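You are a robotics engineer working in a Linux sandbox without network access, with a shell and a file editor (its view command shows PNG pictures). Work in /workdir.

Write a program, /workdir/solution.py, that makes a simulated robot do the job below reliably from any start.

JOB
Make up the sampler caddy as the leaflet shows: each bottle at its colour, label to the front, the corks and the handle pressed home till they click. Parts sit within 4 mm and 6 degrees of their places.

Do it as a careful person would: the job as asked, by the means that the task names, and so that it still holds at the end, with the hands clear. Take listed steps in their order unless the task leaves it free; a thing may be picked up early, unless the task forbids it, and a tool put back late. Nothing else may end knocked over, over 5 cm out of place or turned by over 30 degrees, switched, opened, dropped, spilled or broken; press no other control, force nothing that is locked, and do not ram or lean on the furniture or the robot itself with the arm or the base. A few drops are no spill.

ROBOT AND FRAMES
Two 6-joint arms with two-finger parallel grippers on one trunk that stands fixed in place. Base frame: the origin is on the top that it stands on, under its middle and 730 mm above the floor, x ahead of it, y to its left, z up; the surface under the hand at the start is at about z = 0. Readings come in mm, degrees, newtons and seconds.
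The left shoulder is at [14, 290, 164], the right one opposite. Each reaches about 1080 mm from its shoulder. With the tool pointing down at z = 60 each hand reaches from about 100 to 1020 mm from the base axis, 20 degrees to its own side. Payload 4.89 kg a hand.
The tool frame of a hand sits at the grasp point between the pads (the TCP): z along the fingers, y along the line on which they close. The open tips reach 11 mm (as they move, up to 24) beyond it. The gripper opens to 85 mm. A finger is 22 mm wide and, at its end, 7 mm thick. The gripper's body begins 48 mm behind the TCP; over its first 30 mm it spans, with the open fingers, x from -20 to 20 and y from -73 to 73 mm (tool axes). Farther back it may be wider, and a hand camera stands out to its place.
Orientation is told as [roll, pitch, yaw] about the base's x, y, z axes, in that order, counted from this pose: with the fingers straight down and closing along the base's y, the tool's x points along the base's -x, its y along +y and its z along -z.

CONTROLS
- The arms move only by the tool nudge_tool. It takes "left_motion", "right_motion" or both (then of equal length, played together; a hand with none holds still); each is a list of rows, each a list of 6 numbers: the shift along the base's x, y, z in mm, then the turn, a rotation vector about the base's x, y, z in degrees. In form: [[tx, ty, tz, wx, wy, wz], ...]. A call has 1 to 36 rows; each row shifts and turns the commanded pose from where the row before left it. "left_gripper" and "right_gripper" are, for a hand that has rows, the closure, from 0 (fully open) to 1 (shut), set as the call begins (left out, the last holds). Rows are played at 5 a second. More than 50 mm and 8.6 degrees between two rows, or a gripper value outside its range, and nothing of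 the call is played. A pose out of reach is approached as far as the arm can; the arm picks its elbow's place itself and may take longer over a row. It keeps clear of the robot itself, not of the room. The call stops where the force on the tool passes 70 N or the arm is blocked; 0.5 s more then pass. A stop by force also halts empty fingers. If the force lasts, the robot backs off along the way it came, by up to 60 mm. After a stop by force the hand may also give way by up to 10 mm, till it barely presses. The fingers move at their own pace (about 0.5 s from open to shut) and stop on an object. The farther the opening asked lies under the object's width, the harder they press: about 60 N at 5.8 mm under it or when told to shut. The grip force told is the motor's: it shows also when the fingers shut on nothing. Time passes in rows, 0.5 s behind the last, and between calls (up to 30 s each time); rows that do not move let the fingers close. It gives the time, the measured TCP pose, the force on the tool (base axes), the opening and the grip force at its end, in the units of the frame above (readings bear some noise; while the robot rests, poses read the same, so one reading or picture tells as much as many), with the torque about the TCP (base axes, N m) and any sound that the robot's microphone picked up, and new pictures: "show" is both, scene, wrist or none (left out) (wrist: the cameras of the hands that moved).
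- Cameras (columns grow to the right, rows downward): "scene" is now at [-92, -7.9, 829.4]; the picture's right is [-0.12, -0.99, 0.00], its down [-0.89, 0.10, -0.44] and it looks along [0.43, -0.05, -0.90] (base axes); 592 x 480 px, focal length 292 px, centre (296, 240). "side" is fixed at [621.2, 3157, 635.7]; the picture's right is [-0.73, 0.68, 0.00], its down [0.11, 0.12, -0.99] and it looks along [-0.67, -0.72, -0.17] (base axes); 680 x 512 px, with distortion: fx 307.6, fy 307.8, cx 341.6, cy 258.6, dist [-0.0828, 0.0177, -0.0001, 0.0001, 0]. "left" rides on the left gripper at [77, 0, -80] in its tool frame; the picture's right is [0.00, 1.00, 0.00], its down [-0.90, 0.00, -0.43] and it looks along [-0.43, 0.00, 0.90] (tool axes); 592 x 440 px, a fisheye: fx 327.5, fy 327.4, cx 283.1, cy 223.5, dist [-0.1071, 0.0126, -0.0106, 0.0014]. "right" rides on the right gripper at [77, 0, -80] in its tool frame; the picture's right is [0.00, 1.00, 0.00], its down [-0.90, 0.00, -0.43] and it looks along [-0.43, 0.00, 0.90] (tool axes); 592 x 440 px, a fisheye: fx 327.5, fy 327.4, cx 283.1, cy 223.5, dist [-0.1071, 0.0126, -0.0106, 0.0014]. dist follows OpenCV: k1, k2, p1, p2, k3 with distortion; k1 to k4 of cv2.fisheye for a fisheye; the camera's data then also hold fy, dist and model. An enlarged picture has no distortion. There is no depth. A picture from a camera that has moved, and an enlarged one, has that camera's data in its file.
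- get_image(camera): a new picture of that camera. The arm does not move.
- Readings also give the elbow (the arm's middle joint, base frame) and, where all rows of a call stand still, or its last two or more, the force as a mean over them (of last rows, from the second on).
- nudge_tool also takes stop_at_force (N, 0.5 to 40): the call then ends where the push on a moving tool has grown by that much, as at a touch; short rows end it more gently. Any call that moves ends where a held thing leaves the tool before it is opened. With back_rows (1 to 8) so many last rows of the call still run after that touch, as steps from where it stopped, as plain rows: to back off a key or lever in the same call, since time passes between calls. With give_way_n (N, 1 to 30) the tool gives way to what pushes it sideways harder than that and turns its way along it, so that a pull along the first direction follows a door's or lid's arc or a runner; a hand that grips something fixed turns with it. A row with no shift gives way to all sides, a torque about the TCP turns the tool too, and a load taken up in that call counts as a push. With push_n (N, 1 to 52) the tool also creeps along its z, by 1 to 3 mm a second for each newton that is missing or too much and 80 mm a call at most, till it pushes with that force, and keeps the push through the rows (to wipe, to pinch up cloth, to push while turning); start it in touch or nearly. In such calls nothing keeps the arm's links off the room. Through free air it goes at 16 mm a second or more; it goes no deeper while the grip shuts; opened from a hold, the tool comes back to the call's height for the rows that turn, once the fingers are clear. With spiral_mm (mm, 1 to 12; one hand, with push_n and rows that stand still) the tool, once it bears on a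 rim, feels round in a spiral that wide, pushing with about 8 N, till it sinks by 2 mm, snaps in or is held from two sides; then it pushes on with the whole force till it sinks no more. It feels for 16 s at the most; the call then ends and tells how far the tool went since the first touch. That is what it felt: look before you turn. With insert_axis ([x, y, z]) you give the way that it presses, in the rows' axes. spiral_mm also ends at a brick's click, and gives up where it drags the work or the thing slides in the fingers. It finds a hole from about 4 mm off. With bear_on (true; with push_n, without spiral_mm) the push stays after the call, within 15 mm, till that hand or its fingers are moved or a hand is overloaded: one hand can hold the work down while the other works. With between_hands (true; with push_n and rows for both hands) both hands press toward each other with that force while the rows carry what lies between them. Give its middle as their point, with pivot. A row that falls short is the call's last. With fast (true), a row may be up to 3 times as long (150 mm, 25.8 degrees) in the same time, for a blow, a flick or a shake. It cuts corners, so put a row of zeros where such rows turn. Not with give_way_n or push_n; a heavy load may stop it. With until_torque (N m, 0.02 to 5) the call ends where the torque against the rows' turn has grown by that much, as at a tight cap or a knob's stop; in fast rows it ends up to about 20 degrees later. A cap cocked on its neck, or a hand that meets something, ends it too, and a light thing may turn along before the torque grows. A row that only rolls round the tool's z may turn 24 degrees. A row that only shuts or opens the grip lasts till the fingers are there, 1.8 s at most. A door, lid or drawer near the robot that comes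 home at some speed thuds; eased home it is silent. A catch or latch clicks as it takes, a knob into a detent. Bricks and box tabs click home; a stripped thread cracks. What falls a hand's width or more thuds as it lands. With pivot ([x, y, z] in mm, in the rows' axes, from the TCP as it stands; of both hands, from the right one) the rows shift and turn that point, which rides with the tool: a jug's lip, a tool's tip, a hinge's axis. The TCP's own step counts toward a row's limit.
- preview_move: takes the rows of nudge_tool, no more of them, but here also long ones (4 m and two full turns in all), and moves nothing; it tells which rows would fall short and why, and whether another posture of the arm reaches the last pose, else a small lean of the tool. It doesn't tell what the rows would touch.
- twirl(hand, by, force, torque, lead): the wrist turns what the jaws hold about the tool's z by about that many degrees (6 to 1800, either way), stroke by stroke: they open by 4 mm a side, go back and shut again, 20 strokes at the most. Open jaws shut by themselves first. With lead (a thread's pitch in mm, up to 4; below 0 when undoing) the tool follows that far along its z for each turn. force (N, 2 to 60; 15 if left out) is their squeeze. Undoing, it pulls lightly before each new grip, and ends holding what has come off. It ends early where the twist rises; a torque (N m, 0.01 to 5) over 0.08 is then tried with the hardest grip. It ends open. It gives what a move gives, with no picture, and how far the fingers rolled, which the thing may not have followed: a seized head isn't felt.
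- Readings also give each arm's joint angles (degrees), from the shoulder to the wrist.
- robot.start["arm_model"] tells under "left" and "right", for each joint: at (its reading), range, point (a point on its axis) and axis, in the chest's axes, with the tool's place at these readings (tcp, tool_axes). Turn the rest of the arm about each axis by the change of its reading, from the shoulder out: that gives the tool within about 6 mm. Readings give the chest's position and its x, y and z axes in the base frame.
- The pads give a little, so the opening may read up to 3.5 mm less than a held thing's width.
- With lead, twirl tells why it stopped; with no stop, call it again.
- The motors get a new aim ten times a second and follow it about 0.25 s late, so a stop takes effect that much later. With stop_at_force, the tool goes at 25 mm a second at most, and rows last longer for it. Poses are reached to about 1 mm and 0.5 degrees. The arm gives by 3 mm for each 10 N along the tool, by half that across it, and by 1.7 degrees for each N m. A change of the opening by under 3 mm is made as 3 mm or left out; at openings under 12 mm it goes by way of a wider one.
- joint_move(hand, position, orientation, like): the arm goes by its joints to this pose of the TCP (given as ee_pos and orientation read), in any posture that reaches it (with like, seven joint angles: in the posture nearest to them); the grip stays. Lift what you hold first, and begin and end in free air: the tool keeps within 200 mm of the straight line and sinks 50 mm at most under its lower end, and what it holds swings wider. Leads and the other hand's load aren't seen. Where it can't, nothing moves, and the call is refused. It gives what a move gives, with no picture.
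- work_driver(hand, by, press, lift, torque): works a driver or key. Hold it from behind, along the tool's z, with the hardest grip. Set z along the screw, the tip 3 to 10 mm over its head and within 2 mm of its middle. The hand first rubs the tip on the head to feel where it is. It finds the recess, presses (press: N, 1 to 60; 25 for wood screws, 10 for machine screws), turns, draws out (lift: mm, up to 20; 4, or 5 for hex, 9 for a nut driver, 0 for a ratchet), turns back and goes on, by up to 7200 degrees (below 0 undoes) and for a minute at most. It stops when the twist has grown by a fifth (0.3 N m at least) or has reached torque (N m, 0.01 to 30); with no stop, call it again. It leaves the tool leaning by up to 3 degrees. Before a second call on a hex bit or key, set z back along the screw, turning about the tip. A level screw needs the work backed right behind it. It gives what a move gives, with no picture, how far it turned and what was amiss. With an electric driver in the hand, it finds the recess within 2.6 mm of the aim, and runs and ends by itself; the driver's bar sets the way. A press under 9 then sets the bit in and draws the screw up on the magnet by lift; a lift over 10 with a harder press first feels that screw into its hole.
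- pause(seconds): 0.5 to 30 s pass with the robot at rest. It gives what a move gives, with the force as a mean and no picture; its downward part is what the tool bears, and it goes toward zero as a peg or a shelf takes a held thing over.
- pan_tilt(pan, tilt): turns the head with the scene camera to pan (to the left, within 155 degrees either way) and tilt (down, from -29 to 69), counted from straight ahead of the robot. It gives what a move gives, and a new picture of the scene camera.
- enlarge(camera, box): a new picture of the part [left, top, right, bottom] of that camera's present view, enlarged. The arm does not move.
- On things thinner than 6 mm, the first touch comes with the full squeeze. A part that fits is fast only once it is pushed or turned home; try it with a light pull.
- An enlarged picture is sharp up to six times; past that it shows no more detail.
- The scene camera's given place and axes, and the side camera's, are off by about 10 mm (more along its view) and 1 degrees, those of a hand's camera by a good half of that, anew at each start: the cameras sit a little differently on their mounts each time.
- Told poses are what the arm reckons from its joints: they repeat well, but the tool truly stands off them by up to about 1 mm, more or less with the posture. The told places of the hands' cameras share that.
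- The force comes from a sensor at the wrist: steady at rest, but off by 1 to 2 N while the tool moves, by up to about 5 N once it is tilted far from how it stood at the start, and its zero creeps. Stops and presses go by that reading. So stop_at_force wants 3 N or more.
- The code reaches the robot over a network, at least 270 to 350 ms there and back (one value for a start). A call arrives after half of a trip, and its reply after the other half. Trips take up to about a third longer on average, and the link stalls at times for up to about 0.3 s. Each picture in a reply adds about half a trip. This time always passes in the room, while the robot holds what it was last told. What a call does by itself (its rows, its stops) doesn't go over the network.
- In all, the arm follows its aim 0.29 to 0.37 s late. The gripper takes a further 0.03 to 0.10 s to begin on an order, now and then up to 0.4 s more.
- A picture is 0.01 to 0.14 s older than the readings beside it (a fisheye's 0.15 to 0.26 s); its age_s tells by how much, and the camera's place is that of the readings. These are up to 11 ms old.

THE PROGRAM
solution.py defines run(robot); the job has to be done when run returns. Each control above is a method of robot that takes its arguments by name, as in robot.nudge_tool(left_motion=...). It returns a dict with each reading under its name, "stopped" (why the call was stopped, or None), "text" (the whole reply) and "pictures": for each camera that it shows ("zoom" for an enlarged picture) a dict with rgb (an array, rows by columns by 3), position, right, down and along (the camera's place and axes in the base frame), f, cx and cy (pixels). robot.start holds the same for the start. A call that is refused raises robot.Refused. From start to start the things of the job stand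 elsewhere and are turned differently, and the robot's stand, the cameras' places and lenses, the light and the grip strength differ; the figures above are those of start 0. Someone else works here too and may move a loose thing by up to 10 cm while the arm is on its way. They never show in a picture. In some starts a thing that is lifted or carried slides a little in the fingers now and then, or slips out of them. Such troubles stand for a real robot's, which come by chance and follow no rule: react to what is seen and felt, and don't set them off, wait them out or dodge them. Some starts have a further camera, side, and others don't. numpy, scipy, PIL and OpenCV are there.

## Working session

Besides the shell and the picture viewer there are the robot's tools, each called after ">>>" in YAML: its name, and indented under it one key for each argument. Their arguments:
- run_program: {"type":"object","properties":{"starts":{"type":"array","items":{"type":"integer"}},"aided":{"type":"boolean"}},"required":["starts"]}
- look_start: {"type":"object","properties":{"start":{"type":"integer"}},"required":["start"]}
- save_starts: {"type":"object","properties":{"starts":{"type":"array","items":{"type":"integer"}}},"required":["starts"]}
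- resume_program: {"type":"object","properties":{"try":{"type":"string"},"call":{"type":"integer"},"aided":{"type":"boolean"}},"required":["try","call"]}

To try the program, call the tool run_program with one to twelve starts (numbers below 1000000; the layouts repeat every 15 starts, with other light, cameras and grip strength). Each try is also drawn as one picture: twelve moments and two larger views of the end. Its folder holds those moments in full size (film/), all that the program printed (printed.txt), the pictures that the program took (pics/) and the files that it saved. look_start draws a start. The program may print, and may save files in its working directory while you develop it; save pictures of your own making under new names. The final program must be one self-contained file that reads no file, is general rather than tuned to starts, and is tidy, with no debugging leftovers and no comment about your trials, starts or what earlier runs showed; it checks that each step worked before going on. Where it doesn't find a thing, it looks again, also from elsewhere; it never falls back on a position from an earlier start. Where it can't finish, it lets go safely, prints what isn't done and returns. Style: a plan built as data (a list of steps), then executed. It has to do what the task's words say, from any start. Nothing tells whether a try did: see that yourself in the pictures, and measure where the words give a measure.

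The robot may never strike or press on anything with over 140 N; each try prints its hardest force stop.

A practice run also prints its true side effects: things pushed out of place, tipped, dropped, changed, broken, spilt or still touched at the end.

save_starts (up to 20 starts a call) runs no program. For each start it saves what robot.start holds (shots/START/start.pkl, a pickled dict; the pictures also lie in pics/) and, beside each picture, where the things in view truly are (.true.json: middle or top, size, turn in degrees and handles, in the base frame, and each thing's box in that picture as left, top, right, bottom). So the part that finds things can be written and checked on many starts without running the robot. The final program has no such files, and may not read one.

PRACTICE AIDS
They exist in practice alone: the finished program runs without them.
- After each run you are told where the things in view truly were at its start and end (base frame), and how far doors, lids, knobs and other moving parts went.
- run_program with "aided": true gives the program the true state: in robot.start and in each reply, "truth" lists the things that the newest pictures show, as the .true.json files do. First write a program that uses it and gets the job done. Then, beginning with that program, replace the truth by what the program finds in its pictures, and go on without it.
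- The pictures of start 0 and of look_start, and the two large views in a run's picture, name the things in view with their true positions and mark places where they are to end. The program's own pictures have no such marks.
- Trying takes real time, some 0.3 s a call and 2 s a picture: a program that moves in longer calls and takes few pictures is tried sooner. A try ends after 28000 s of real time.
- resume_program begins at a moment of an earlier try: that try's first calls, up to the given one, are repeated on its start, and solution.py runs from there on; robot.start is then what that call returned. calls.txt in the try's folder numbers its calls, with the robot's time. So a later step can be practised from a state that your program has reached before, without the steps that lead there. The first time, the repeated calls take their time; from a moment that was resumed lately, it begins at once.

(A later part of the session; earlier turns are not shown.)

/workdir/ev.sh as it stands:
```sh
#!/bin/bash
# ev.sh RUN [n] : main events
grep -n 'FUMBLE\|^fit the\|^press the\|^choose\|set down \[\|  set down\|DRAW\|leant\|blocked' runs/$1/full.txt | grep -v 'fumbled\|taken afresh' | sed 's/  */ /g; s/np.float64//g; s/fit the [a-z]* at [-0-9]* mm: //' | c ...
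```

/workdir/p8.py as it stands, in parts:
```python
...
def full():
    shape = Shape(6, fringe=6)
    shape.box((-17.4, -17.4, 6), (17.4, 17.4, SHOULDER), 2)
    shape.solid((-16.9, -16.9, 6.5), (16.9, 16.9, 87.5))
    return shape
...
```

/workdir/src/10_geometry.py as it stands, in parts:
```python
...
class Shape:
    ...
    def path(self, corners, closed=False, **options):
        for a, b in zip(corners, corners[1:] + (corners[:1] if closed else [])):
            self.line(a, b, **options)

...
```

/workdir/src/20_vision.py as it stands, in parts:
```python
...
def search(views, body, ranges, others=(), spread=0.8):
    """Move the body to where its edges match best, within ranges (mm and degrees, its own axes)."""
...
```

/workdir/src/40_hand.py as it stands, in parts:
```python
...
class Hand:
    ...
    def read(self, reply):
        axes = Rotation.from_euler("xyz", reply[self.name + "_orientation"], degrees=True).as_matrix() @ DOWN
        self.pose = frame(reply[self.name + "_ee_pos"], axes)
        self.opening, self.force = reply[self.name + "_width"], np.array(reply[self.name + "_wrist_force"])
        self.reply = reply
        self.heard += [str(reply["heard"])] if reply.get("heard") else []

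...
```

>>> run_program:
  starts: [165,169,171,174]
  aided: true

```text
start 165: the program ran to its end; ended at 1463 s after 655 calls; force stops 0; side effects: none; picture: runs/031_start165/film.png
truly, at the start (base frame, mm): sampler caddy middle [359.0, -108.0, 56.0], turned -66.0 degrees; caddy divider middle [246.0, -324.0, 37.0], turned -93.0 degrees; caddy divider middle [243.0, -384.0, 37.0], turned -93.0 degrees; caddy divider middle [240.0, -444.0, 37.0], turned -93.0 degrees; lemon sampler bottle middle [350.0, 147.0, 76.0], turned -91.0 degrees; melon sampler bottle middle [357.0, 289.0, 76.0], turned -99.0 degrees; pistachio sampler bottle middle [346.0, 75.0, 76.0], turned -87.0 degrees; aniseed sampler bottle middle [353.0, 218.0, 76.0], turned -95.0 degrees; neck yoke middle [326.0, -388.0, 19.0], turned -93.0 degrees; wood topped cork middle [245.0, 154.0, 23.0], turned -93.0 degrees; wood topped cork middle [252.0, 290.0, 23.0], turned -93.0 degrees; wood topped cork middle [241.0, 86.0, 23.0], turned -93.0 degrees; wood topped cork middle [248.0, 222.0, 23.0], turned -93.0 degrees; caddy handle middle [408.0, -392.0, 61.0], turned -93.0 degrees; lemon print tea towel middle [573.0, 284.0, 18.0], its own corners [[666.0, 299.0, 1.0], [541.0, 397.0, 1.0], [508.0, 147.0, 1.0], [712.0, 265.0, 1.0]], 31% lying open; sampler leaflet middle [581.0, -79.0, 133.0], turned -92.0 degrees
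truly, at the end (base frame, mm): sampler caddy middle [359.0, -108.0, 56.0], turned -66.0 degrees; caddy divider middle [359.0, -108.0, 37.0], turned -67.0 degrees; caddy divider middle [341.0, -65.0, 37.0], turned -66.0 degrees; caddy divider middle [378.0, -151.0, 37.0], turned -67.0 degrees; lemon sampler bottle middle [330.0, -44.0, 76.0], turned -63.0 degrees; melon sampler bottle middle [351.0, -87.0, 76.0], turned -67.0 degrees; pistachio sampler bottle middle [369.0, -130.0, 76.0], turned -67.0 degrees; aniseed sampler bottle middle [387.0, -172.0, 76.0], turned -66.0 degrees; neck yoke middle [360.0, -109.0, 115.0], turned -67.0 degrees; wood topped cork middle [330.0, -44.0, 143.0], turned -111.0 degrees; wood topped cork middle [241.0, 86.0, 23.0], turned -93.0 degrees; wood topped cork middle [248.0, 222.0, 23.0], turned -93.0 degrees; caddy handle middle [408.0, -392.0, 61.0], turned -93.0 degrees
Not done: press the cork at -24 mm; fit the cork at 24 mm; press the cork at 24 mm; fit the cork at

start 169: the program ran to its end; ended at 2263 s after 2466 calls; force stops 0; side effects: none; picture: runs/031_start169/film.png
truly, at the start (base frame, mm): sampler caddy middle [331.0, -24.0, 56.0], turned -136.0 degrees; caddy divider middle [252.0, -255.0, 37.0], turned -95.0 degrees; caddy divider middle [247.0, -315.0, 37.0], turned -95.0 degrees; caddy divider middle [241.0, -374.0, 37.0], turned -95.0 degrees; lemon sampler bottle middle [373.0, 233.0, 76.0], turned -95.0 degrees; melon sampler bottle middle [390.0, 375.0, 76.0], turned -103.0 degrees; pistachio sampler bottle middle [365.0, 162.0, 76.0], turned -91.0 degrees; aniseed sampler bottle middle [381.0, 304.0, 76.0], turned -99.0 degrees; neck yoke middle [329.0, -322.0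, 19.0], turned -95.0 degrees; wood topped cork middle [269.0, 247.0, 23.0], turned -97.0 degrees; wood topped cork middle [285.0, 382.0, 23.0], turned -97.0 degrees; wood topped cork middle [261.0, 179.0, 23.0], turned -97.0 degrees; wood topped cork middle [277.0, 314.0, 23.0], turned -97.0 degrees; caddy handle middle [411.0, -329.0, 61.0], turned -95.0 degrees; lemon print tea towel middle [604.0, 340.0, 18.0], its own corners [[697.0, 351.0, 1.0], [576.0, 454.0, 1.0], [533.0, 205.0, 1.0], [741.0, 315.0, 1.0]], 31% lying open; sampler leaflet middle [604.0, -60.0, 133.0], turned -96.0 degrees
truly, at the end (base frame, mm): sampler caddy middle [332.0, -25.0, 56.0], turned -138.0 degrees; caddy divider middle [333.0, -25.0, 37.0], turned -138.0 degrees; caddy divider middle [367.0, 6.0, 37.0], turned -138.0 degrees; caddy divider middle [298.0, -57.0, 37.0], turned -138.0 degrees; lemon sampler bottle middle [386.0, 22.0, 76.0], turned -138.0 degrees; melon sampler bottle middle [350.0, -10.0, 76.0], turned -138.0 degrees; pistachio sampler bottle middle [316.0, -41.0, 76.0], turned -138.0 degrees; aniseed sampler bottle middle [281.0, -73.0, 76.0], turned -138.0 degrees; neck yoke middle [333.0, -26.0, 115.0], turned -138.0 degrees; wood topped cork middle [316.0, -41.0, 143.0], turned -153.0 degrees; wood topped cork middle [350.0, -10.0, 143.0], turned 150.0 degrees; wood topped cork middle [281.0, -73.0, 143.0], turned -133.0 degrees; wood topped cork middle [386.0, 22.0, 143.0], turned -173.0 degrees; caddy handle middle [425.0, -351.0, 15.0], turned -81.0 degrees
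Not done: fit the handle at 0 mm; press the handle at 0 mm

start 171: the program ran to its end; ended at 3075 s after 1247 calls; force stops 0; side effects: none; picture: runs/031_start171/film.png
truly, at the start (base frame, mm): sampler caddy middle [287.0, -57.0, 56.0], turned 135.0 degrees; caddy divider middle [237.0, -312.0, 37.0], turned -75.0 degrees; caddy divider middle [252.0, -370.0, 37.0], turned -75.0 degrees; caddy divider middle [267.0, -428.0, 37.0], turned -75.0 degrees; lemon sampler bottle middle [191.0, 169.0, 76.0], turned -73.0 degrees; melon sampler bottle middle [169.0, 322.0, 76.0], turned 106.0 degrees; pistachio sampler bottle middle [224.0, 110.0, 76.0], turned -73.0 degrees; aniseed sampler bottle middle [172.0, 238.0, 76.0], turned -77.0 degrees; neck yoke middle [332.0, -349.0, 19.0], turned -75.0 degrees; wood topped cork middle [89.0, 144.0, 23.0], turned -75.0 degrees; wood topped cork middle [106.0, 78.0, 23.0], turned -75.0 degrees; wood topped cork middle [71.0, 210.0, 23.0], turned -75.0 degrees; caddy handle middle [412.0, -329.0, 61.0], turned -75.0 degrees; sampler leaflet middle [513.0, -60.0, 133.0], turned -71.0 degrees; lemon print tea towel middle [364.0, 353.0, 18.0], its own corners [[448.0, 395.0, 1.0], [299.0, 451.0, 1.0], [344.0, 203.0, 1.0], [502.0, 377.0, 1.0]], 31% lying open; bottle board middle [138.0, 192.0, 12.0], turned -75.0 degrees
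truly, at the end (base frame, mm): sampler caddy middle [288.0, -58.0, 56.0], turned 135.0 degrees; caddy divider middle [288.0, -58.0, 37.0], turned -45.0 degrees; caddy divider middle [321.0, -92.0, 37.0], turned -45.0 degrees; caddy divider middle [255.0, -26.0, 37.0], turned -45.0 degrees; lemon sampler bottle middle [337.0, -109.0, 76.0], turned 134.0 degrees; melon sampler bottle middle [305.0, -75.0, 76.0], turned 135.0 degrees; pistachio sampler bottle middle [272.0, -43.0, 76.0], turned 135.0 degrees; aniseed sampler bottle middle [239.0, -7.0, 76.0], turned 135.0 degrees; neck yoke middle [288.0, -58.0, 115.0], turned -45.0 degrees; wood topped cork middle [337.0, -109.0, 143.0], turned -77.0 degrees; wood topped cork middle [239.0, -7.0, 143.0], turned -16.0 degrees; wood topped cork middle [272.0, -43.0, 143.0], turned -87.0 degrees; wood topped cork middle [305.0, -75.0, 143.0], turned -28.0 degrees; caddy handle middle [360.0, 160.0, 10.0], turned 60.0 degrees
Not done: fit the handle at 0 mm; press the handle at 0 mm

start 174: the program ran to its end; ended at 4478 s after 2699 calls; force stops 0; side effects: none; picture: runs/031_start174/film.png
truly, at the start (base frame, mm): sampler caddy middle [324.0, -29.0, 56.0], turned -179.0 degrees; caddy divider middle [301.0, -268.0, 37.0], turned -82.0 degrees; caddy divider middle [309.0, -328.0, 37.0], turned -82.0 degrees; caddy divider middle [318.0, -387.0, 37.0], turned -82.0 degrees; lemon sampler bottle middle [294.0, 222.0, 76.0], turned -72.0 degrees; melon sampler bottle middle [254.0, 359.0, 76.0], turned -80.0 degrees; pistachio sampler bottle middle [296.0, 159.0, 76.0], turned 157.0 degrees; aniseed sampler bottle middle [274.0, 291.0, 76.0], turned -76.0 degrees; neck yoke middle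 [391.0, -316.0, 19.0], turned -82.0 degrees; wood topped cork middle [193.0, 194.0, 23.0], turned -74.0 degrees; wood topped cork middle [155.0, 325.0, 23.0], turned -74.0 degrees; wood topped cork middle [212.0, 129.0, 23.0], turned -74.0 degrees; wood topped cork middle [174.0, 260.0, 23.0], turned -74.0 degrees; caddy handle middle [473.0, -305.0, 61.0], turned -82.0 degrees; sampler leaflet middle [573.0, 6.0, 133.0], turned -76.0 degrees; lemon print tea towel middle [468.0, 382.0, 18.0], its own corners [[554.0, 420.0, 1.0], [408.0, 483.0, 1.0], [440.0, 232.0, 1.0], [607.0, 398.0, 1.0]], 31% lying open
truly, at the end (base frame, mm): sampler caddy middle [323.0, -29.0, 56.0], turned -179.0 degrees; caddy divider middle [370.0, -29.0, 37.0], turned 1.0 degrees; caddy divider middle [324.0, -28.0, 37.0], turned 1.0 degrees; caddy divider middle [276.0, -29.0, 37.0], turned 1.0 degrees; lemon sampler bottle middle [394.0, -28.0, 76.0], turned -179.0 degrees; melon sampler bottle middle [347.0, -29.0, 76.0], turned -179.0 degrees; pistachio sampler bottle middle [300.0, -30.0, 76.0], turned -179.0 degrees; aniseed sampler bottle middle [252.0, -30.0, 76.0], turned -179.0 degrees; neck yoke middle [324.0, -29.0, 115.0], turned 1.0 degrees; wood topped cork middle [347.0, -29.0, 143.0], turned -53.0 degrees; wood topped cork middle [252.0, -30.0, 143.0], turned 59.0 degrees; wood topped cork middle [300.0, -30.0, 143.0], turned 144.0 degrees; wood topped cork middle [394.0, -28.0, 143.0], turned -30.0 degrees; caddy handle middle [281.0, -561.0, 13.0], turned -120.0 degrees
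Not done: fit the handle at 0 mm; press the handle at 0 mm
```

```bash
cd /workdir; for r in 165 169 171 174; do echo == $r; ./ev.sh 031_start$r 200 | grep -v 'choose divider\|choose .* bottle' | head -42; done
```

```text
== 165
122:choose yoke 0.2 left 42.0 lean 0 0 [ 358.01 -108.11 112. ]
125:FUMBLE yoke 8 [ 325.7 -386.8 197. ]
132:choose yoke 0.08 left 42.0 lean 0 0 [ 358.01 -108.11 112. ]
143:choose cork 0.02 left 28.6 lean 0 0 [329.87 -43.37 129.94]
157:choose cork 0.56 left 28.6 lean 15 15 [349.23 -86.91 129.87]
161:FUMBLE cork 9 [254.9 287.5 214.4]
167:choose cork 0.6 left 28.6 lean 0 0 [349.23 -86.91 129.87]
184:press the cork at -24 mm: the cork did not click
198:press the cork at -24 mm: the cork did not click
207:press the cork at -24 mm: the cork did not click
214:press the cork at -24 mm: the cork did not click
221:press the cork at -24 mm: the cork did not click
228:press the cork at -24 mm: the cork did not click
235:press the cork at -24 mm: the cork did not click
242:press the cork at -24 mm: the cork did not click
249:press the cork at -24 mm: the cork did not click
259:press the cork at -24 mm: the cork did not click
266:press the cork at -24 mm: the cork did not click
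273:press the cork at -24 mm: the cork did not click
280:press the cork at -24 mm: the cork did not click
287:press the cork at -24 mm: the cork did not click
294:press the cork at -24 mm: the cork did not click
== 169
142:choose yoke 0.21 left 42.0 lean 0 0 [332.07 -25.25 111.8 ]
145:FUMBLE yoke 16 [384.7 -83.9 195.8]
157:choose yoke 0.22 left 42.0 lean 5 0 [332.07 -25.25 111.8 ]
168:choose cork 0.71 left 28.6 lean 15 15 [384.38 21.99 129.66]
171:FUMBLE cork 6 [278.3 310.7 197.8]
177:choose cork 0.88 left 28.6 lean 15 15 [384.38 21.99 129.66]
180:FUMBLE cork 6 [280.2 310.5 198.9]
186:choose cork 0.88 left 28.6 lean 15 15 [384.38 21.99 129.66]
203:choose cork 0.81 left 28.6 lean 15 15 [348.7 -9.2 129.62]
220:choose cork 0.56 left 28.6 lean 15 15 [314.21 -41.13 129.59]
237:choose cork 0.08 left 28.6 lean 0 0 [279.52 -72.7 129.6 ]
253:choose handle 0.21 left 19.8 lean 0 0 [331.93 -25.61 99.12]
256:FUMBLE handle 8 [ 410.6 -329.5 279.5]
264:choose handle 24.16 left 7.7 lean 29 35 [74.75 93.87 9. ]
266:the handle has something in the way
294:choose handle 27.1 left 7.7 lean 30 25 [147.75 120. 9. ]
296:the handle has something in the way
421:the handle cannot be found
577:there is no way to look from two sides
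733:there is no way to look from two sides
889:there is no way to look from two sides
1045:there is no way to look from two sides
1201:there is no way to look from two sides
1357:there is no way to look from two sides
1513:there is no way to look from two sides
1669:there is no way to look from two sides
1825:there is no way to look from two sides
1981:there is no way to look from two sides
2137:there is no way to look from two sides
== 171
129:choose yoke 0.13 left 42.0 lean 0 0 [288.26 -58.53 112.09]
132:FUMBLE yoke 6 [ 331.6 -348.9 181.9]
144:choose yoke 0.13 left 42.0 lean 0 0 [288.26 -58.53 112.09]
155:choose cork 0.43 left 28.6 lean 0 0 [ 337.59 -109.23 129.99]
170:choose cork 0.93 left 28.6 lean 15 15 [304.11 -75.43 129.95]
174:FUMBLE cork 8 [ 86.3 183.8 213.3]
187:choose cork 0.38 left 28.6 lean 35 25 [304.11 -75.43 129.95]
204:choose cork 0.04 left 28.6 lean 0 0 [271.41 -42.44 129.88]
208:FUMBLE cork 16 [205. -54.4 210.2]
216:choose cork 1.45 left 28.6 lean 15 15 [271.41 -42.44 129.88]
233:choose cork 2.67 left 28.6 lean 35 35 [238.37 -9.17 129.83]
247:choose handle 0.1 left 19.8 lean 0 0 [288.27 -58.39 99.39]
251:FUMBLE handle 14 [ 323.2 -196.1 278.8]
272:choose handle 24.21 left 7.7 lean 15 15 [386.12 205.25 9. ]
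276: set down handle [314.75 186.13 9. ] [24. 24. 24.]
290:choose handle 24.24 left 7.7 lean 34 35 [314.75 186.13 9. ]
294: set down handle [314.75 186.13 9. ] [24. 24. 24.]
308:choose handle 24.24 left 7.7 lean 34 35 [314.75 186.13 9. ]
312: set down handle [314.75 186.13 9. ] [24. 24. 24.]
324:choose handle 24.24 left 7.7 lean 34 35 [314.75 186.12 9. ]
328: set down handle [314.75 186.12 9. ] [24. 24. 24.]
343:choose handle 24.17 left 7.7 lean 36 35 [314.75 186.12 9. ]
347: set down handle [314.75 186.12 9. ] [24. 24. 24.]
359:choose handle 24.24 left 7.7 lean 34 35 [314.75 186.13 9. ]
363: set down handle [314.75 186.13 9. ] [24. 24. 24.]
375:choose handle 24.24 left 7.7 lean 34 35 [314.75 186.13 9. ]
379: set down handle [314.75 186.13 9. ] [24. 24. 24.]
395:choose handle 24.24 left 7.7 lean 36 35 [314.75 186.12 9. ]
399: set down handle [314.75 186.12 9. ] [24. 24. 24.]
411:choose handle 24.24 left 7.7 lean 35 35 [314.75 186.13 9. ]
415: set down handle [314.75 186.13 9. ] [24. 24. 24.]
448:choose handle 24.24 left 7.7 lean 4 5 [ 120. -107.75 9. ]
453: set down handle [ 165.25 -186.12 9. ] [24. 24. 24.]
468:choose handle 24.13 left 7.7 lean 24 25 [ 365.25 -586.12 9. ]
470:the handle is not where it was
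500:choose handle 33.29 right 7.7 lean 17 15 [386.12 205.25 9. ]
504: set down handle [314.75 186.13 9. ] [24. 24. 24.]
524:choose handle 24.28 left 7.7 lean 5 5 [ 120. -107.75 9. ]
529: set down handle [ 165.25 -186.12 9. ] [24. 24. 24.]
566:choose handle 33.14 right 7.7 lean 17 15 [ 205.25 -226.12 9. ]
570: set down handle [314.75 186.13 9. ] [24. 24. 24.]
== 174
33:the divider has slipped out
55:the left hand did not get through: stopped in row 20 (left hand): the held thing left the tool; the command
78: set down divider [160. 40. 0.] [14.42 14.42 14.42]
83:something is in the way where the divider was to be set down
84: set down divider [ 260.03 -239.4 12.4 ] []
102:the divider was missed by the fingers
118:the divider was missed by the fingers
138: set down divider [360. 80. 0.] [15.81 15.81 15.81]
227:choose yoke 0.18 left 42.0 lean 0 0 [322.59 -28.08 111.85]
231:FUMBLE yoke 15 [ 340.3 -165.3 195.2]
244:choose yoke 3.33 left 42.0 lean 6 0 [322.59 -28.08 111.85]
246:the yoke has something in the way
257:choose yoke 9.33 left 42.0 lean 6 0 [322.59 -28.08 111.85]
268:choose cork 1.52 left 28.6 lean 25 25 [393. -27.45 129.58]
285:choose cork 0.61 left 28.6 lean 15 15 [345.8 -28.46 129.63]
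302:choose cork 0.03 left 28.6 lean 0 0 [298.99 -29.46 129.69]
306:FUMBLE cork 16 [256.3 -70. 210. ]
321:choose cork 4.62 left 28.6 lean 26 45 [298.99 -29.46 129.69]
338:choose cork 2.9 left 28.6 lean 35 35 [250.5 -30.52 129.69]
342:FUMBLE cork 13 [195.9 206.5 213.2]
457:choose cork 27.81 right 28.6 lean 29 65 [120. 160. 0.]
461: set down cork [120. 160. 0.] [17.3 17.72 17.77]
471:choose cork 0.57 left 28.6 lean 15 15 [250.5 -30.52 129.69]
487:choose handle 0.33 left 19.8 lean 0 0 [322.95 -28.01 99.18]
491:FUMBLE handle 16 [ 417.5 -192. 279. ]
520:choose handle 24.13 left 7.7 lean 0 5 [ 67.75 120. 9. ]
522:the handle has something in the way
543:choose handle 24.1 left 7.7 lean 20 25 [ 234.75 -533.88 9. ]
547: set down handle [ 234.75 -533.88 9. ] [24. 24. 24.]
569:choose handle 24.16 left 7.7 lean 21 25 [ 234.75 -533.88 9. ]
573: set down handle [ 234.75 -533.88 9. ] [24. 24. 24.]
619:choose handle 24.02 left 7.7 lean 20 25 [ 234.75 -533.88 9. ]
623: set down handle [ 234.75 -533.88 9. ] [24. 24. 24.]
664:choose handle 24.16 left 7.7 lean 20 25 [ 234.75 -533.88 9. ]
668: set down handle [ 234.75 -533.88 9. ] [24. 24. 24.]
786:the handle cannot be found
1025:the handle cannot be found
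1126:there is no way to look from two sides
1227:there is no way to look from two sides
1328:there is no way to look from two sides
1429:there is no way to look from two sides
1530:there is no way to look from two sides
```

```bash
cd /workdir && sed -n 157,200p runs/031_start165/full.txt | cut -c1-190; echo; python3 - <<'E'
import glob,re,os,collections
C=collections.Counter(); n=0; full=0
for d in sorted(glob.glob('/workdir/runs/0*')):
    r=os.path.basename(d)
    if int(r[:3])<12: continue
    f=d+'/full.txt' if os.path.exists(d+'/full.txt') else d+'/printed.txt'
    if not os.path.exists(f): continue
    L=open(f).read().splitlines(); n+=1; full+=any('made up' in l for l in L) and r[:3] not in ('024','029')
    ev=[l.split(':')[0][8:] for l in L if l.startswith('fit') and ('left the tool' in l or 'slipped out' in l)]
    if ev: print(r,ev)
print(n,full)
E
```

```text
choose cork 0.56 left 28.6 lean 15 15 [349.23 -86.91 129.87]
  [583] v61 rest cork q=1.00 [251.59 289.63   9.16] moved [-0.32 -0.07  0.01 -0.    0.   -0.  ] vs truth [-0.41 -0.37 -0.34] yaw 69.0 tilt 0
  grasp error [0.11 0.28 0.41 0.06 0.2  0.14] 28.4 47.0 [-0.4 -0.1  0.7]
   [594] left at [254.9 287.5 214.4] off [ 0.02  0.64 -0.67 -0.02  0.03 -0.1 ] f [-0.4  0.6  0.2] w 34.9  {'heard': 'thud'}
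FUMBLE cork 9 [254.9 287.5 214.4]
fit the cork at -24 mm: fumbled
     NEW PLACE wood topped cork [304.0, 302.0, 22.0] -41.0 tilt 180
   spot cork 0.083 [305.2  301.34  22.59] [1.   9.09] vs truth [ 1.2  -0.66  0.59]
   spot cork 0.548 [303.53 302.26   8.62] [ 1.   -4.88] vs truth [ -0.47   0.26 -13.38]
  [649] v69 inspect cork q=0.85 [303.58 302.36  -5.01]  vs truth [ -0.38   0.28 -13.51] yaw -78.2 tilt 180
choose cork 0.6 left 28.6 lean 0 0 [349.23 -86.91 129.87]
  [665] v70 rest cork q=1.00 [303.45 302.14  -5.02] moved [-0.25  0.   -0.01 -0.   -0.    0.  ] vs truth [ -0.51   0.06 -13.52] yaw -78.2 tilt 180
  grasp error [ 0.62  0.43 -0.29  0.07 -0.03  0.21] 28.4 47.0 [-0.1  0.   0.7]
     fits 67 67 66 61 20 23 54 53 44 46 28 35 20 26 18 25 21 29
  [677] v71 held cork q=0.68 [282.94 -72.77 171.01] moved [ 0.14 -0.07  0.26  0.19 -0.09 -0.  ] vs truth [ -1.02   0.25 -13.49] yaw -77.3 tilt 180 SLIDE [ 0.86 -0.2  13.23]
  [677] v71 track caddy q=0.98 [ 358.21 -108.1     0.03] moved [-0.35 -0.62 -0.   -0.   -0.    0.05] vs truth [-0.9  -0.24  0.03] yaw -0.4 tilt 0
     fits 67 66 57 50 21 54 61 54 54 42 38 34 18 25 38 32 39 37
  [683] v72 held cork q=0.68 [349.12 -87.57 156.8 ] moved [-0.07  0.03  0.11  0.13 -0.11 -0.  ] vs truth [ -0.84   0.48 -12.7 ] yaw -77.3 tilt 180 SLIDE [ 0.72 -0.51 12.33]
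  depth 0.3 [-0.3  0.3  0.8]
  [695] v73 track caddy q=1.00 [ 358.28 -108.25    0.02] moved [ 0.17  0.01 -0.02 -0.01 -0.    0.13] vs truth [-0.83 -0.39  0.02] yaw -0.2 tilt 0
  tint 0.77
  touch 13.4 []
  push 22 13.2 []
  push 38 12.6 []
  push 52 12.4 []
  push 52 12.4 []
   [710] left at [346.8 -85.2 194.6] off [ 1.65 -1.94  6.25 -0.64 -0.28 -0.  ] f [ 1.3 -0.5  6.7] w 0.0  {}
press the cork at -24 mm: the cork did not click
   [714] left at [342.2 -81.  262.2] off [ 0.29 -0.23  2.98  0.07 -0.53  0.11] f [0.1 0.3 0.2] w 85.2  {}
     NEW PLACE wood topped cork [355.0, -85.0, 157.0] -109.0 tilt 180
   spot caddy 0.144 [ 358.55 -107.82   56.11] [1.   0.11] vs truth [-0.45  0.18  0.11]
   odds caddy [0.45 0.03]
  [747] v79 rest caddy q=0.83 [ 359.2 -107.5   -0. ] moved [-0.04  0.57 -0.    0.01  0.    0.14] vs truth [ 0.19  0.5  -0.  ] yaw -0.4 tilt 0
   side 0 0.92 0.43
  [747] v79 front caddy q=0.00 [ 359.2 -107.5   -0. ]  vs truth [ 0.19  0.5  -0.  ] yaw -0.4 tilt 0
  touch 13.1 []
  push 22 13.0 []
  push 38 12.9 []
  push 52 12.8 []
  push 52 12.8 []
   [762] left at [348.7 -84.5 194.7] off [ 1.06 -1.43  6.1  -0.2  -0.8  -0.1 ] f [ 0.8 -0.3  4.3] w 0.0  {}
press the cork at -24 mm: the cork did not click
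   [766] left at [ 327.4 -107.4  263.1] off [ 0.43 -0.1   2.08 -0.3  -0.2  -0.15] f [0.2 0.6 0.6] w 85.2  {'heard': 'thud'}
     NEW PLACE wood topped cork [396.0, -84.0, 15.0] -91.0 tilt 16

013_start16 ['divider at 47 mm']
017_start49 ['divider at 47 mm', 'divider at 47 mm']
017_start56 ['divider at -47 mm']
018_start77 ['divider at -47 mm', 'divider at 47 mm']
018_start84 ['divider at -47 mm', 'divider at 47 mm']
020_start72 ['divider at 47 mm']
020_start84 ['bottle at -71 mm']
020_start92 ['cork at -71 mm']
021_start104 ['divider at 0 mm']
027_start135 ['divider at 0 mm']
029_start152 ['bottle at -24 mm']
029_start163 ['divider at 0 mm']
030_start165 ['divider at 47 mm']
030_start168 ['divider at 47 mm']
030_start169 ['divider at 47 mm']
030_start174 ['bottle at 71 mm']
030_start175 ['divider at -47 mm', 'divider at 47 mm']
031_start174 ['divider at -47 mm', 'divider at 47 mm']
121 50
```

```bash
cd /workdir && python3 - <<'E'
import glob,re,os,numpy as np
for d in sorted(glob.glob('/workdir/runs/0*')):
    r=os.path.basename(d)
    if int(r[:3])<15: continue
    f=d+'/full.txt' if os.path.exists(d+'/full.txt') else d+'/printed.txt'
    if not os.path.exists(f): continue
    L=open(f).read().splitlines(); k=0; ev={}; ok=True
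    for l in L:
        if l.startswith('choose'): ok=re.search(r'lean (\d+) (\d+)',l); ok=ok and abs(int(ok[1])-int(ok[2]))<2 and (' 5.0 ' in l or ' 21.0 ' in l or 'cork' in l or 'yoke' in l or '19.8' in l)
        if 'grasp error' in l: k+=1
        m=re.search(r'held (.*?) q=.*SLIDE \[(.*?)\]',l)
        if m and ok:
            v=np.array(m[2].split(),float)
            if v[2]<-2.5 and k not in ev: ev[k]='%s%.0f'%(m[1].split()[-1][0],-v[2])
        if l.startswith('fit') and ('left the tool' in l or 'slipped out' in l): ev[k]=ev.get(k,'')+l[8].upper()+'OUT'
    if ev and k: print(r[:3],r[9:],'n',k,ev)
E
```

```text
015 53 n 12 {11: 'b4'}
016 23 n 13 {3: 'd4', 5: 'b12', 8: 'y5', 11: 'c4'}
017 49 n 10 {9: 'DOUT', 10: 'DOUT'}
017 53 n 18 {3: 'd3'}
017 56 n 22 {5: 'DOUT'}
018 70 n 13 {2: 'd4', 8: 'y3'}
018 76 n 13 {8: 'y3'}
018 77 n 16 {1: 'DOUT', 4: 'DOUT', 10: 'b4'}
018 80 n 13 {2: 'd6', 3: 'd8'}
018 81 n 13 {5: 'b3'}
018 84 n 16 {1: 'DOUT', 5: 'DOUT'}
020 72 n 15 {3: 'DOUT'}
020 84 n 14 {4: 'BOUT'}
020 92 n 14 {3: 'd4', 9: 'COUT'}
020 93 n 13 {7: 'b15'}
020 97 n 13 {3: 'd5'}
023 125 n 16 {11: 'c4'}
027 135 n 13 {3: 'DOUT', 10: 'd3'}
029 152 n 18 {11: 'BOUT'}
029 153 n 18 {1: 'd5', 18: 'b13'}
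029 154 n 17 {14: 'b3'}
029 161 n 7 {7: 'd5'}
029 163 n 5 {3: 'd6', 4: 'DOUT'}
031 174 n 24 {1: 'd4DOUT', 3: 'DOUT'}
```

```bash
cd /workdir && sed -n 24,140p runs/031_start174/full.txt | grep -v 'fits\|track caddy' | cut -c1-200
```

```text
  grasp error [ 0.03 -0.69 -0.09 -0.   -0.    0.05] 5.0 42.9 [-0.4 -0.2  1.2]
  [111] v13 held divider q=0.95 [370.14 -27.77 167.4 ] moved [ 0.22 -0.33  4.55 -0.07  0.02  0.4 ] vs truth [-0.74  1.08 -0.6 ] yaw -0.5 tilt 0 SLIDE [ 0.42 -0.84 -3.94]
  [120] v14 held divider q=1.00 [370.44 -27.78  59.58] moved [ 0.01  0.03  0.02 -0.14 -0.19 -0.6 ] vs truth [-0.52  0.36 -0.42] yaw 0.4 tilt 0 SLIDE [ 0.31 -0.26 -4.14]
   [123] left at [370.9 -27.8 124.2] off [-0.13  0.23 -0.98  0.28  0.1  -0.21] f [-0.9  0.1  1.4] w 0.0 stopped in row 4 (left hand): the held thing left the tool; the commanded pose is now the measur
  depth 7.3 [-0.7  0.1  1.8]
fit the divider at -47 mm: the divider has slipped out
   spot divider 0.424 [369.76 -28.11  36.15] [1.   7.15] vs truth [-1.24 -0.11 -0.85]
   spot divider 0.082 [ 542.58 -145.3    36.98] [1.   7.98] vs truth [ 171.58 -117.3    -0.02]
   spot divider 0.063 [364.52 148.08  37.07] [1.   8.07] vs truth [ -6.48 176.08   0.07]
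   spot divider 0.374 [370.47 -27.8   36.19] [1.  7.2] vs truth [-0.53  0.2  -0.81]
  [180] v22 inspect divider q=0.87 [370.44 -27.93   7.34]  vs truth [-0.86  0.09 -0.66] yaw 0.7 tilt 0
choose divider 0.18 left 5.0 lean 0 0 [323.1  -28.68   8.06]
  [191] v23 rest divider q=0.96 [ 308.67 -327.49    7.87] moved [-0.95  0.9  -0.    0.    0.   -0.89] vs truth [-0.33  0.51 -0.13] yaw 0.1 tilt 0
  grasp error [-0.33 -0.24  0.88  0.1  -0.   -0.07] 5.0 43.2 [-0.9 -0.5  0.7]
  [204] v24 held divider q=0.92 [323.42 -28.71 172.35] moved [ 0.23 -0.17  0.13  0.08  0.09  0.33] vs truth [-0.53 -0.62  0.35] yaw 0.1 tilt 0
  [212] v25 held divider q=0.98 [323.23 -27.35  58.19] moved [-0.02 -0.    0.06 -0.26 -0.14 -0.65] vs truth [-0.57 -0.57  0.19] yaw 0.2 tilt 0
  depth 0.1 [-0.4 -0.3  0.9]
  tint 0.99
choose divider 0.49 left 5.0 lean 0 0 [276.63 -30.27   8.16]
  [238] v27 rest divider q=0.91 [ 316.77 -386.69    7.87] moved [-1.12  1.55 -0.    0.   -0.   -0.32] vs truth [-1.23  0.31 -0.13] yaw 0.4 tilt 0
  grasp error [ 0.41  0.16  0.59  0.1  -0.2  -0.26] 5.0 42.3 [-0.6  0.   0.4]
   [248] left at [ 293.  -197.1  242.6] off [-16.15 167.29  -1.07   0.28  -0.    41.98] f [-0.7  0.1 -0.1] w 0.0 stopped in row 20 (left hand): the held thing left the tool; the commanded pose is now 
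fit the divider at 47 mm: the left hand did not get through: stopped in row 20 (left hand): the held thing left the tool; the commanded pose is now the measured one
     NEW PLACE caddy divider [246.0, -216.0, 10.0] -172.0 tilt 96
   spot divider 0.084 [ 414.86 -228.8    37.1 ] [1.  8.1] vs truth [168.86 -12.8   27.1 ]
   spot divider 0.060 [ 448.49 -237.25   36.78] [1.   7.78] vs truth [130.49 149.75  -0.22]
   spot divider 0.036 [ 341.69 -384.17   36.94] [1.   7.94] vs truth [23.69  2.83 -0.06]
   spot divider 0.179 [ 402.97 -239.79   32.74] [ 0.69 12.7 ] vs truth [156.97 -23.79  22.74]
  [301] v35 inspect divider q=0.39 [ 400.6  -219.16   12.83]  vs truth [157.05 -23.98  22.86] yaw 0.5 tilt 96
   spot divider 0.244 [ 244.29 -214.98    9.06] [0.09 6.56] vs truth [-1.71  1.02 -0.94]
   spot divider 0.113 [ 302.21 -301.39   13.07] [ 0.07 11.13] vs truth [-15.79  85.61 -23.93]
   spot divider 0.098 [ 315.58 -360.36   13.14] [ 0.06 11.39] vs truth [ -2.42  26.64 -23.86]
   spot divider 0.451 [ 244.67 -214.24    9.5 ] [0.07 7.45] vs truth [-1.33  1.76 -0.5 ]
  [333] v38 inspect divider q=0.78 [ 228.99 -190.15    7.05]  vs truth [-1.27  1.64 -0.28] yaw 0.3 tilt 96
   PREVIEW right hand would fall short: row 12, 13, 14, 15, 16, 17, 18, 19, 20 (row 12: the arm would meet the robot's body; short by 31.0 mm and 0.0 degrees; another posture of the arm reaches the la
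   PREVIEW right hand would fall short: row 11, 12, 13, 14, 15, 16, 17, 18, 19 (row 11: the arm would meet the robot's body; short by 68.0 mm and 0.0 degrees; another posture of the arm reaches the la
   PREVIEW right hand would fall short: row 11, 12, 13, 14, 15, 16, 17, 18 (row 11: the arm would meet the robot's body; short by 68.0 mm and 0.0 degrees; no clear posture reaches the last pose from h
choose divider 22.4 right 48.0 lean 51 45 [120. 160.  58.]
mount [ 2.25 -0.17 -2.47 -0.15  0.13  0.61] [0.85 0.92 0.93 0.91]
  [389] v43 rest divider q=1.00 [ 229.37 -190.46    7.06] moved [ 0.16  0.55  0.    0.    0.   -0.95] vs truth [-1.3   1.07 -0.27] yaw -0.6 tilt 96
  grasp error [-0.93  0.29 -0.72  0.04 -0.11  0.11] 47.5 46.3 [-1.7  1.1  0.7]
fit the divider at 47 mm: the divider has to be set down and taken afresh
   PREVIEW right hand would fall short: row 35, 36 (row 35: the arm would meet the robot's body; short by 6.0 mm and 0.0 degrees; no clear posture reaches the last pose from here; it does with the too
   PREVIEW right hand would fall short: row 30, 31, 32, 33, 34, 35, 36 (row 30: the arm would meet the robot's body; short by 13.0 mm and 0.0 degrees; no clear posture reaches the last pose from here;
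   PREVIEW right hand would fall short: row 20, 21, 22, 23, 24, 25, 26, 27, 28, 29, 30, 31, 32, 33, 34, 35, 36 (row 20: the arm would meet the robot's body; short by 16.0 mm and 5.0 degrees; no clear 
  set down divider [160.  40.   0.] [14.42 14.42 14.42]
  [416] v44 held divider q=0.91 [155.76  47.43  33.43] moved [-0.26 -1.49  0.76  0.08 13.63  3.21] vs truth [ 1.04  1.95 -0.4 ] yaw -0.2 tilt 2 SLIDE [-3.21 -1.34 -2.68]
  down at [-4.24  7.43 33.43 12.82  4.84 -2.43] [-1.9  0.8 -0.2]
fit the divider at 47 mm: something is in the way where the divider was to be set down
  set down divider [ 260.03 -239.4    12.4 ] []
     NEW PLACE caddy divider [246.0, -213.0, 43.0] -114.0 tilt 83
  [436] v45 held divider q=0.81 [ 259.84 -237.97   47.16] moved [-0.04 -0.22  0.04 -0.14  0.04 -0.07] vs truth [-1.37 -0.43  1.43] yaw -59.5 tilt 83 SLIDE [ 4.52 -1.35 -0.02]
  down at [ 0.15 -0.35  6.57 -0.05  0.06  0.12] [-1.8  0.5 -0.3]
   spot divider 0.041 [ 339.17 -342.55   36.98] [1.   7.98] vs truth [  93.17 -126.55   26.98]
   spot divider 0.037 [ 333.02 -295.79   36.85] [1.   7.85] vs truth [ 87.02 -82.79  -6.15]
   spot divider 0.036 [ 323.41 -245.98   36.98] [1.   7.98] vs truth [ 77.41 -32.98  -6.02]
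   spot divider 0.154 [ 320.5  -358.36   15.04] [ 0.06 13.22] vs truth [  77.5  -143.36    5.04]
  [512] v53 inspect divider q=0.24 [ 324.9  -386.57   12.92]  vs truth [  77.44 -143.03    5.5 ] yaw 72.2 tilt 95
   spot divider 0.253 [ 241.44 -213.31    8.98] [0.07 6.97] vs truth [-1.56  1.69 -1.02]
   spot divider 0.121 [347.12 -24.79  48.35] [ 0.53 33.  ] vs truth [22.12  3.21 11.35]
   spot divider 0.102 [ 306.87 -358.48   18.02] [ 0.07 15.99] vs truth [  63.87 -143.48    8.02]
   spot divider 0.449 [ 241.53 -212.85    8.69] [0.11 5.38] vs truth [-1.47  2.15 -1.31]
  [544] v56 inspect divider q=0.88 [ 225.15 -188.98    7.07]  vs truth [-1.5   2.16 -0.87] yaw 5.6 tilt 95
choose divider 18.07 left 48.0 lean 31 65 [120. -40.  58.]
  [562] v57 rest divider q=0.89 [ 224.55 -187.91    7.09] moved [ 0.54 -1.1  -0.04  0.    0.    0.06] vs truth [-2.07  3.25 -0.86] yaw 5.6 tilt 95
fit the divider at 47 mm: the divider was missed by the fingers
     NEW PLACE caddy divider [205.0, -171.0, 3.0] -58.0 tilt 90
   spot divider 0.092 [ 404.09 -231.22   36.79] [1.   7.79] vs truth [161.09 -16.22  26.79]
   spot divider 0.062 [ 335.47 -244.94   37.13] [1.   8.13] vs truth [ 92.47 -29.94  27.13]
   spot divider 0.060 [ 408.47 -260.89   36.97] [1.   7.97] vs truth [165.47 -45.89  26.97]
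   spot divider 0.140 [ 381.53 -236.36   15.04] [ 0.02 14.41] vs truth [138.53 -21.36   5.04]
  [631] v65 inspect divider q=0.74 [ 385.84 -265.04   14.78]  vs truth [176.54 -65.36  12.1 ] yaw 63.2 tilt 90
   PREVIEW left hand would fall short: row 32, 33, 34, 35, 36 (row 32: the arm would meet the robot's body; short by 57.0 mm and 0.0 degrees; no clear posture reaches the last pose from here; it does 
   PREVIEW left hand would fall short: row 32, 33, 34, 35, 36 (row 32: the arm would meet the robot's body; short by 57.0 mm and 0.0 degrees; no clear posture reaches the last pose from here; it does 
   PREVIEW left hand would fall short: row 30, 31, 32, 33, 34, 35, 36 (row 30: the arm would meet the other arm; short by 10.0 mm and 2.0 degrees; no clear posture reaches the last pose from here; it 
   PREVIEW left hand would fall short: row 25, 26, 27, 28, 29, 30, 31, 32, 33, 34, 35, 36 (row 25: the arm would meet the robot's body; short by 9.0 mm and 5.0 degrees; another posture of the arm reac
   PREVIEW left hand would fall short: row 33, 34, 35, 36 (row 33: the arm would meet the robot's body; short by 11.0 mm and 0.0 degrees; no clear posture reaches the last pose from here)
   PREVIEW left hand would fall short: row 31, 32, 33, 34, 35, 36 (row 31: the arm would meet the robot's body; short by 9.0 mm and 0.0 degrees; no clear posture reaches the last pose from here; it do
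   PREVIEW left hand would fall short: row 30, 31, 32, 33, 34, 35, 36 (row 30: the arm would meet the other arm; short by 11.0 mm and 2.0 degrees; no clear posture reaches the last pose from here; it 
choose divider 22.76 right 48.0 lean 36 55 [ 160. -120.    0.]
  [664] v66 rest divider q=0.88 [ 386.49 -264.84   14.78] moved [ 1.26  0.23  0.    0.    0.   -1.18] vs truth [177.78 -65.08  12.1 ] yaw 62.1 tilt 90
fit the divider at 47 mm: the divider was missed by the fingers
   spot divider 0.101 [ 316.39 -386.99   36.89] [1.   7.89] vs truth [ 111.39 -215.99   33.89]
   spot divider 0.063 [ 351.39 -363.34   37.  ] [1. 8.] vs truth [ 146.39 -192.34   34.  ]
   spot divider 0.060 [ 308.97 -336.54   36.86] [1.   7.86] vs truth [ 103.97 -165.54   33.86]
   spot divider 0.149 [ 315.67 -383.77   47.53] [ 0.3  38.83] vs truth [ 110.67 -212.77   44.53]
  [736] v74 inspect divider q=0.36 [ 343.01 -380.48   38.92]  vs truth [ 110.55 -212.75   44.64] yaw -22.7 tilt 90
   spot divider 0.152 [ 316.66 -354.49   21.36] [ 0.03 20.49] vs truth [ 111.66 -183.49   18.36]
   spot divider 0.132 [ 202.12 -170.73    3.12] [0.03 2.32] vs truth [-2.88  0.27  0.12]
   spot divider 0.091 [ 312.52 -299.64   15.39] [ 0.05 14.02] vs truth [ 107.52 -128.64   12.39]
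   spot divider 0.184 [ 305.63 -357.43   18.2 ] [ 0.04 17.18] vs truth [ 100.63 -186.43   15.2 ]
  [772] v77 inspect divider q=0.34 [ 309.74 -386.22   17.77]  vs truth [ 100.51 -186.54   15.21] yaw 83.4 tilt 90
   spot divider 0.371 [ 204.57 -171.24    3.25] [0.06 1.49] vs truth [-0.43 -0.24  0.25]
  [792] v80 inspect divider q=0.87 [ 218.93 -195.64    3.64]  vs truth [-1.07  0.18  0.45] yaw 32.7 tilt 90
choose divider 16.82 left 48.0 lean 35 55 [120. -40.   0.]
  [809] v81 rest divider q=0.89 [ 218.61 -193.07    3.42] moved [-2.35 -0.63 -0.03 -0.    0.    1.01] vs truth [-1.83  2.48  0.25] yaw 27.8 tilt 90
  grasp error [-1.4   0.11 -0.08  0.02 -0.34  0.05] 47.5 45.8 [0.3 0.3 1. ]
fit the divider at 47 mm: the divider has to be set down and taken afresh
   PREVIEW left hand would fall short: row 20, 21, 22, 23, 24, 25, 26, 27, 28, 29, 30, 31, 32, 33, 34, 35, 36 (row 20: the arm would meet the robot's body; short by 15.0 mm and 7.0 degrees; another po
   PREVIEW left hand would fall short: row 20, 21, 22, 23, 24, 25, 26, 27, 28, 29, 30, 31, 32, 33, 34, 35, 36 (row 20: the arm would meet the robot's body; short by 4.0 mm and 7.0 degrees; no clear po
   PREVIEW left hand would fall short: row 31, 32, 33, 34, 35, 36 (row 31: the arm would meet the other arm; short by 26.0 mm and 0.0 degrees; no clear posture reaches the last pose from here; it does
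  set down divider [360.  80.   0.] [15.81 15.81 15.81]
```

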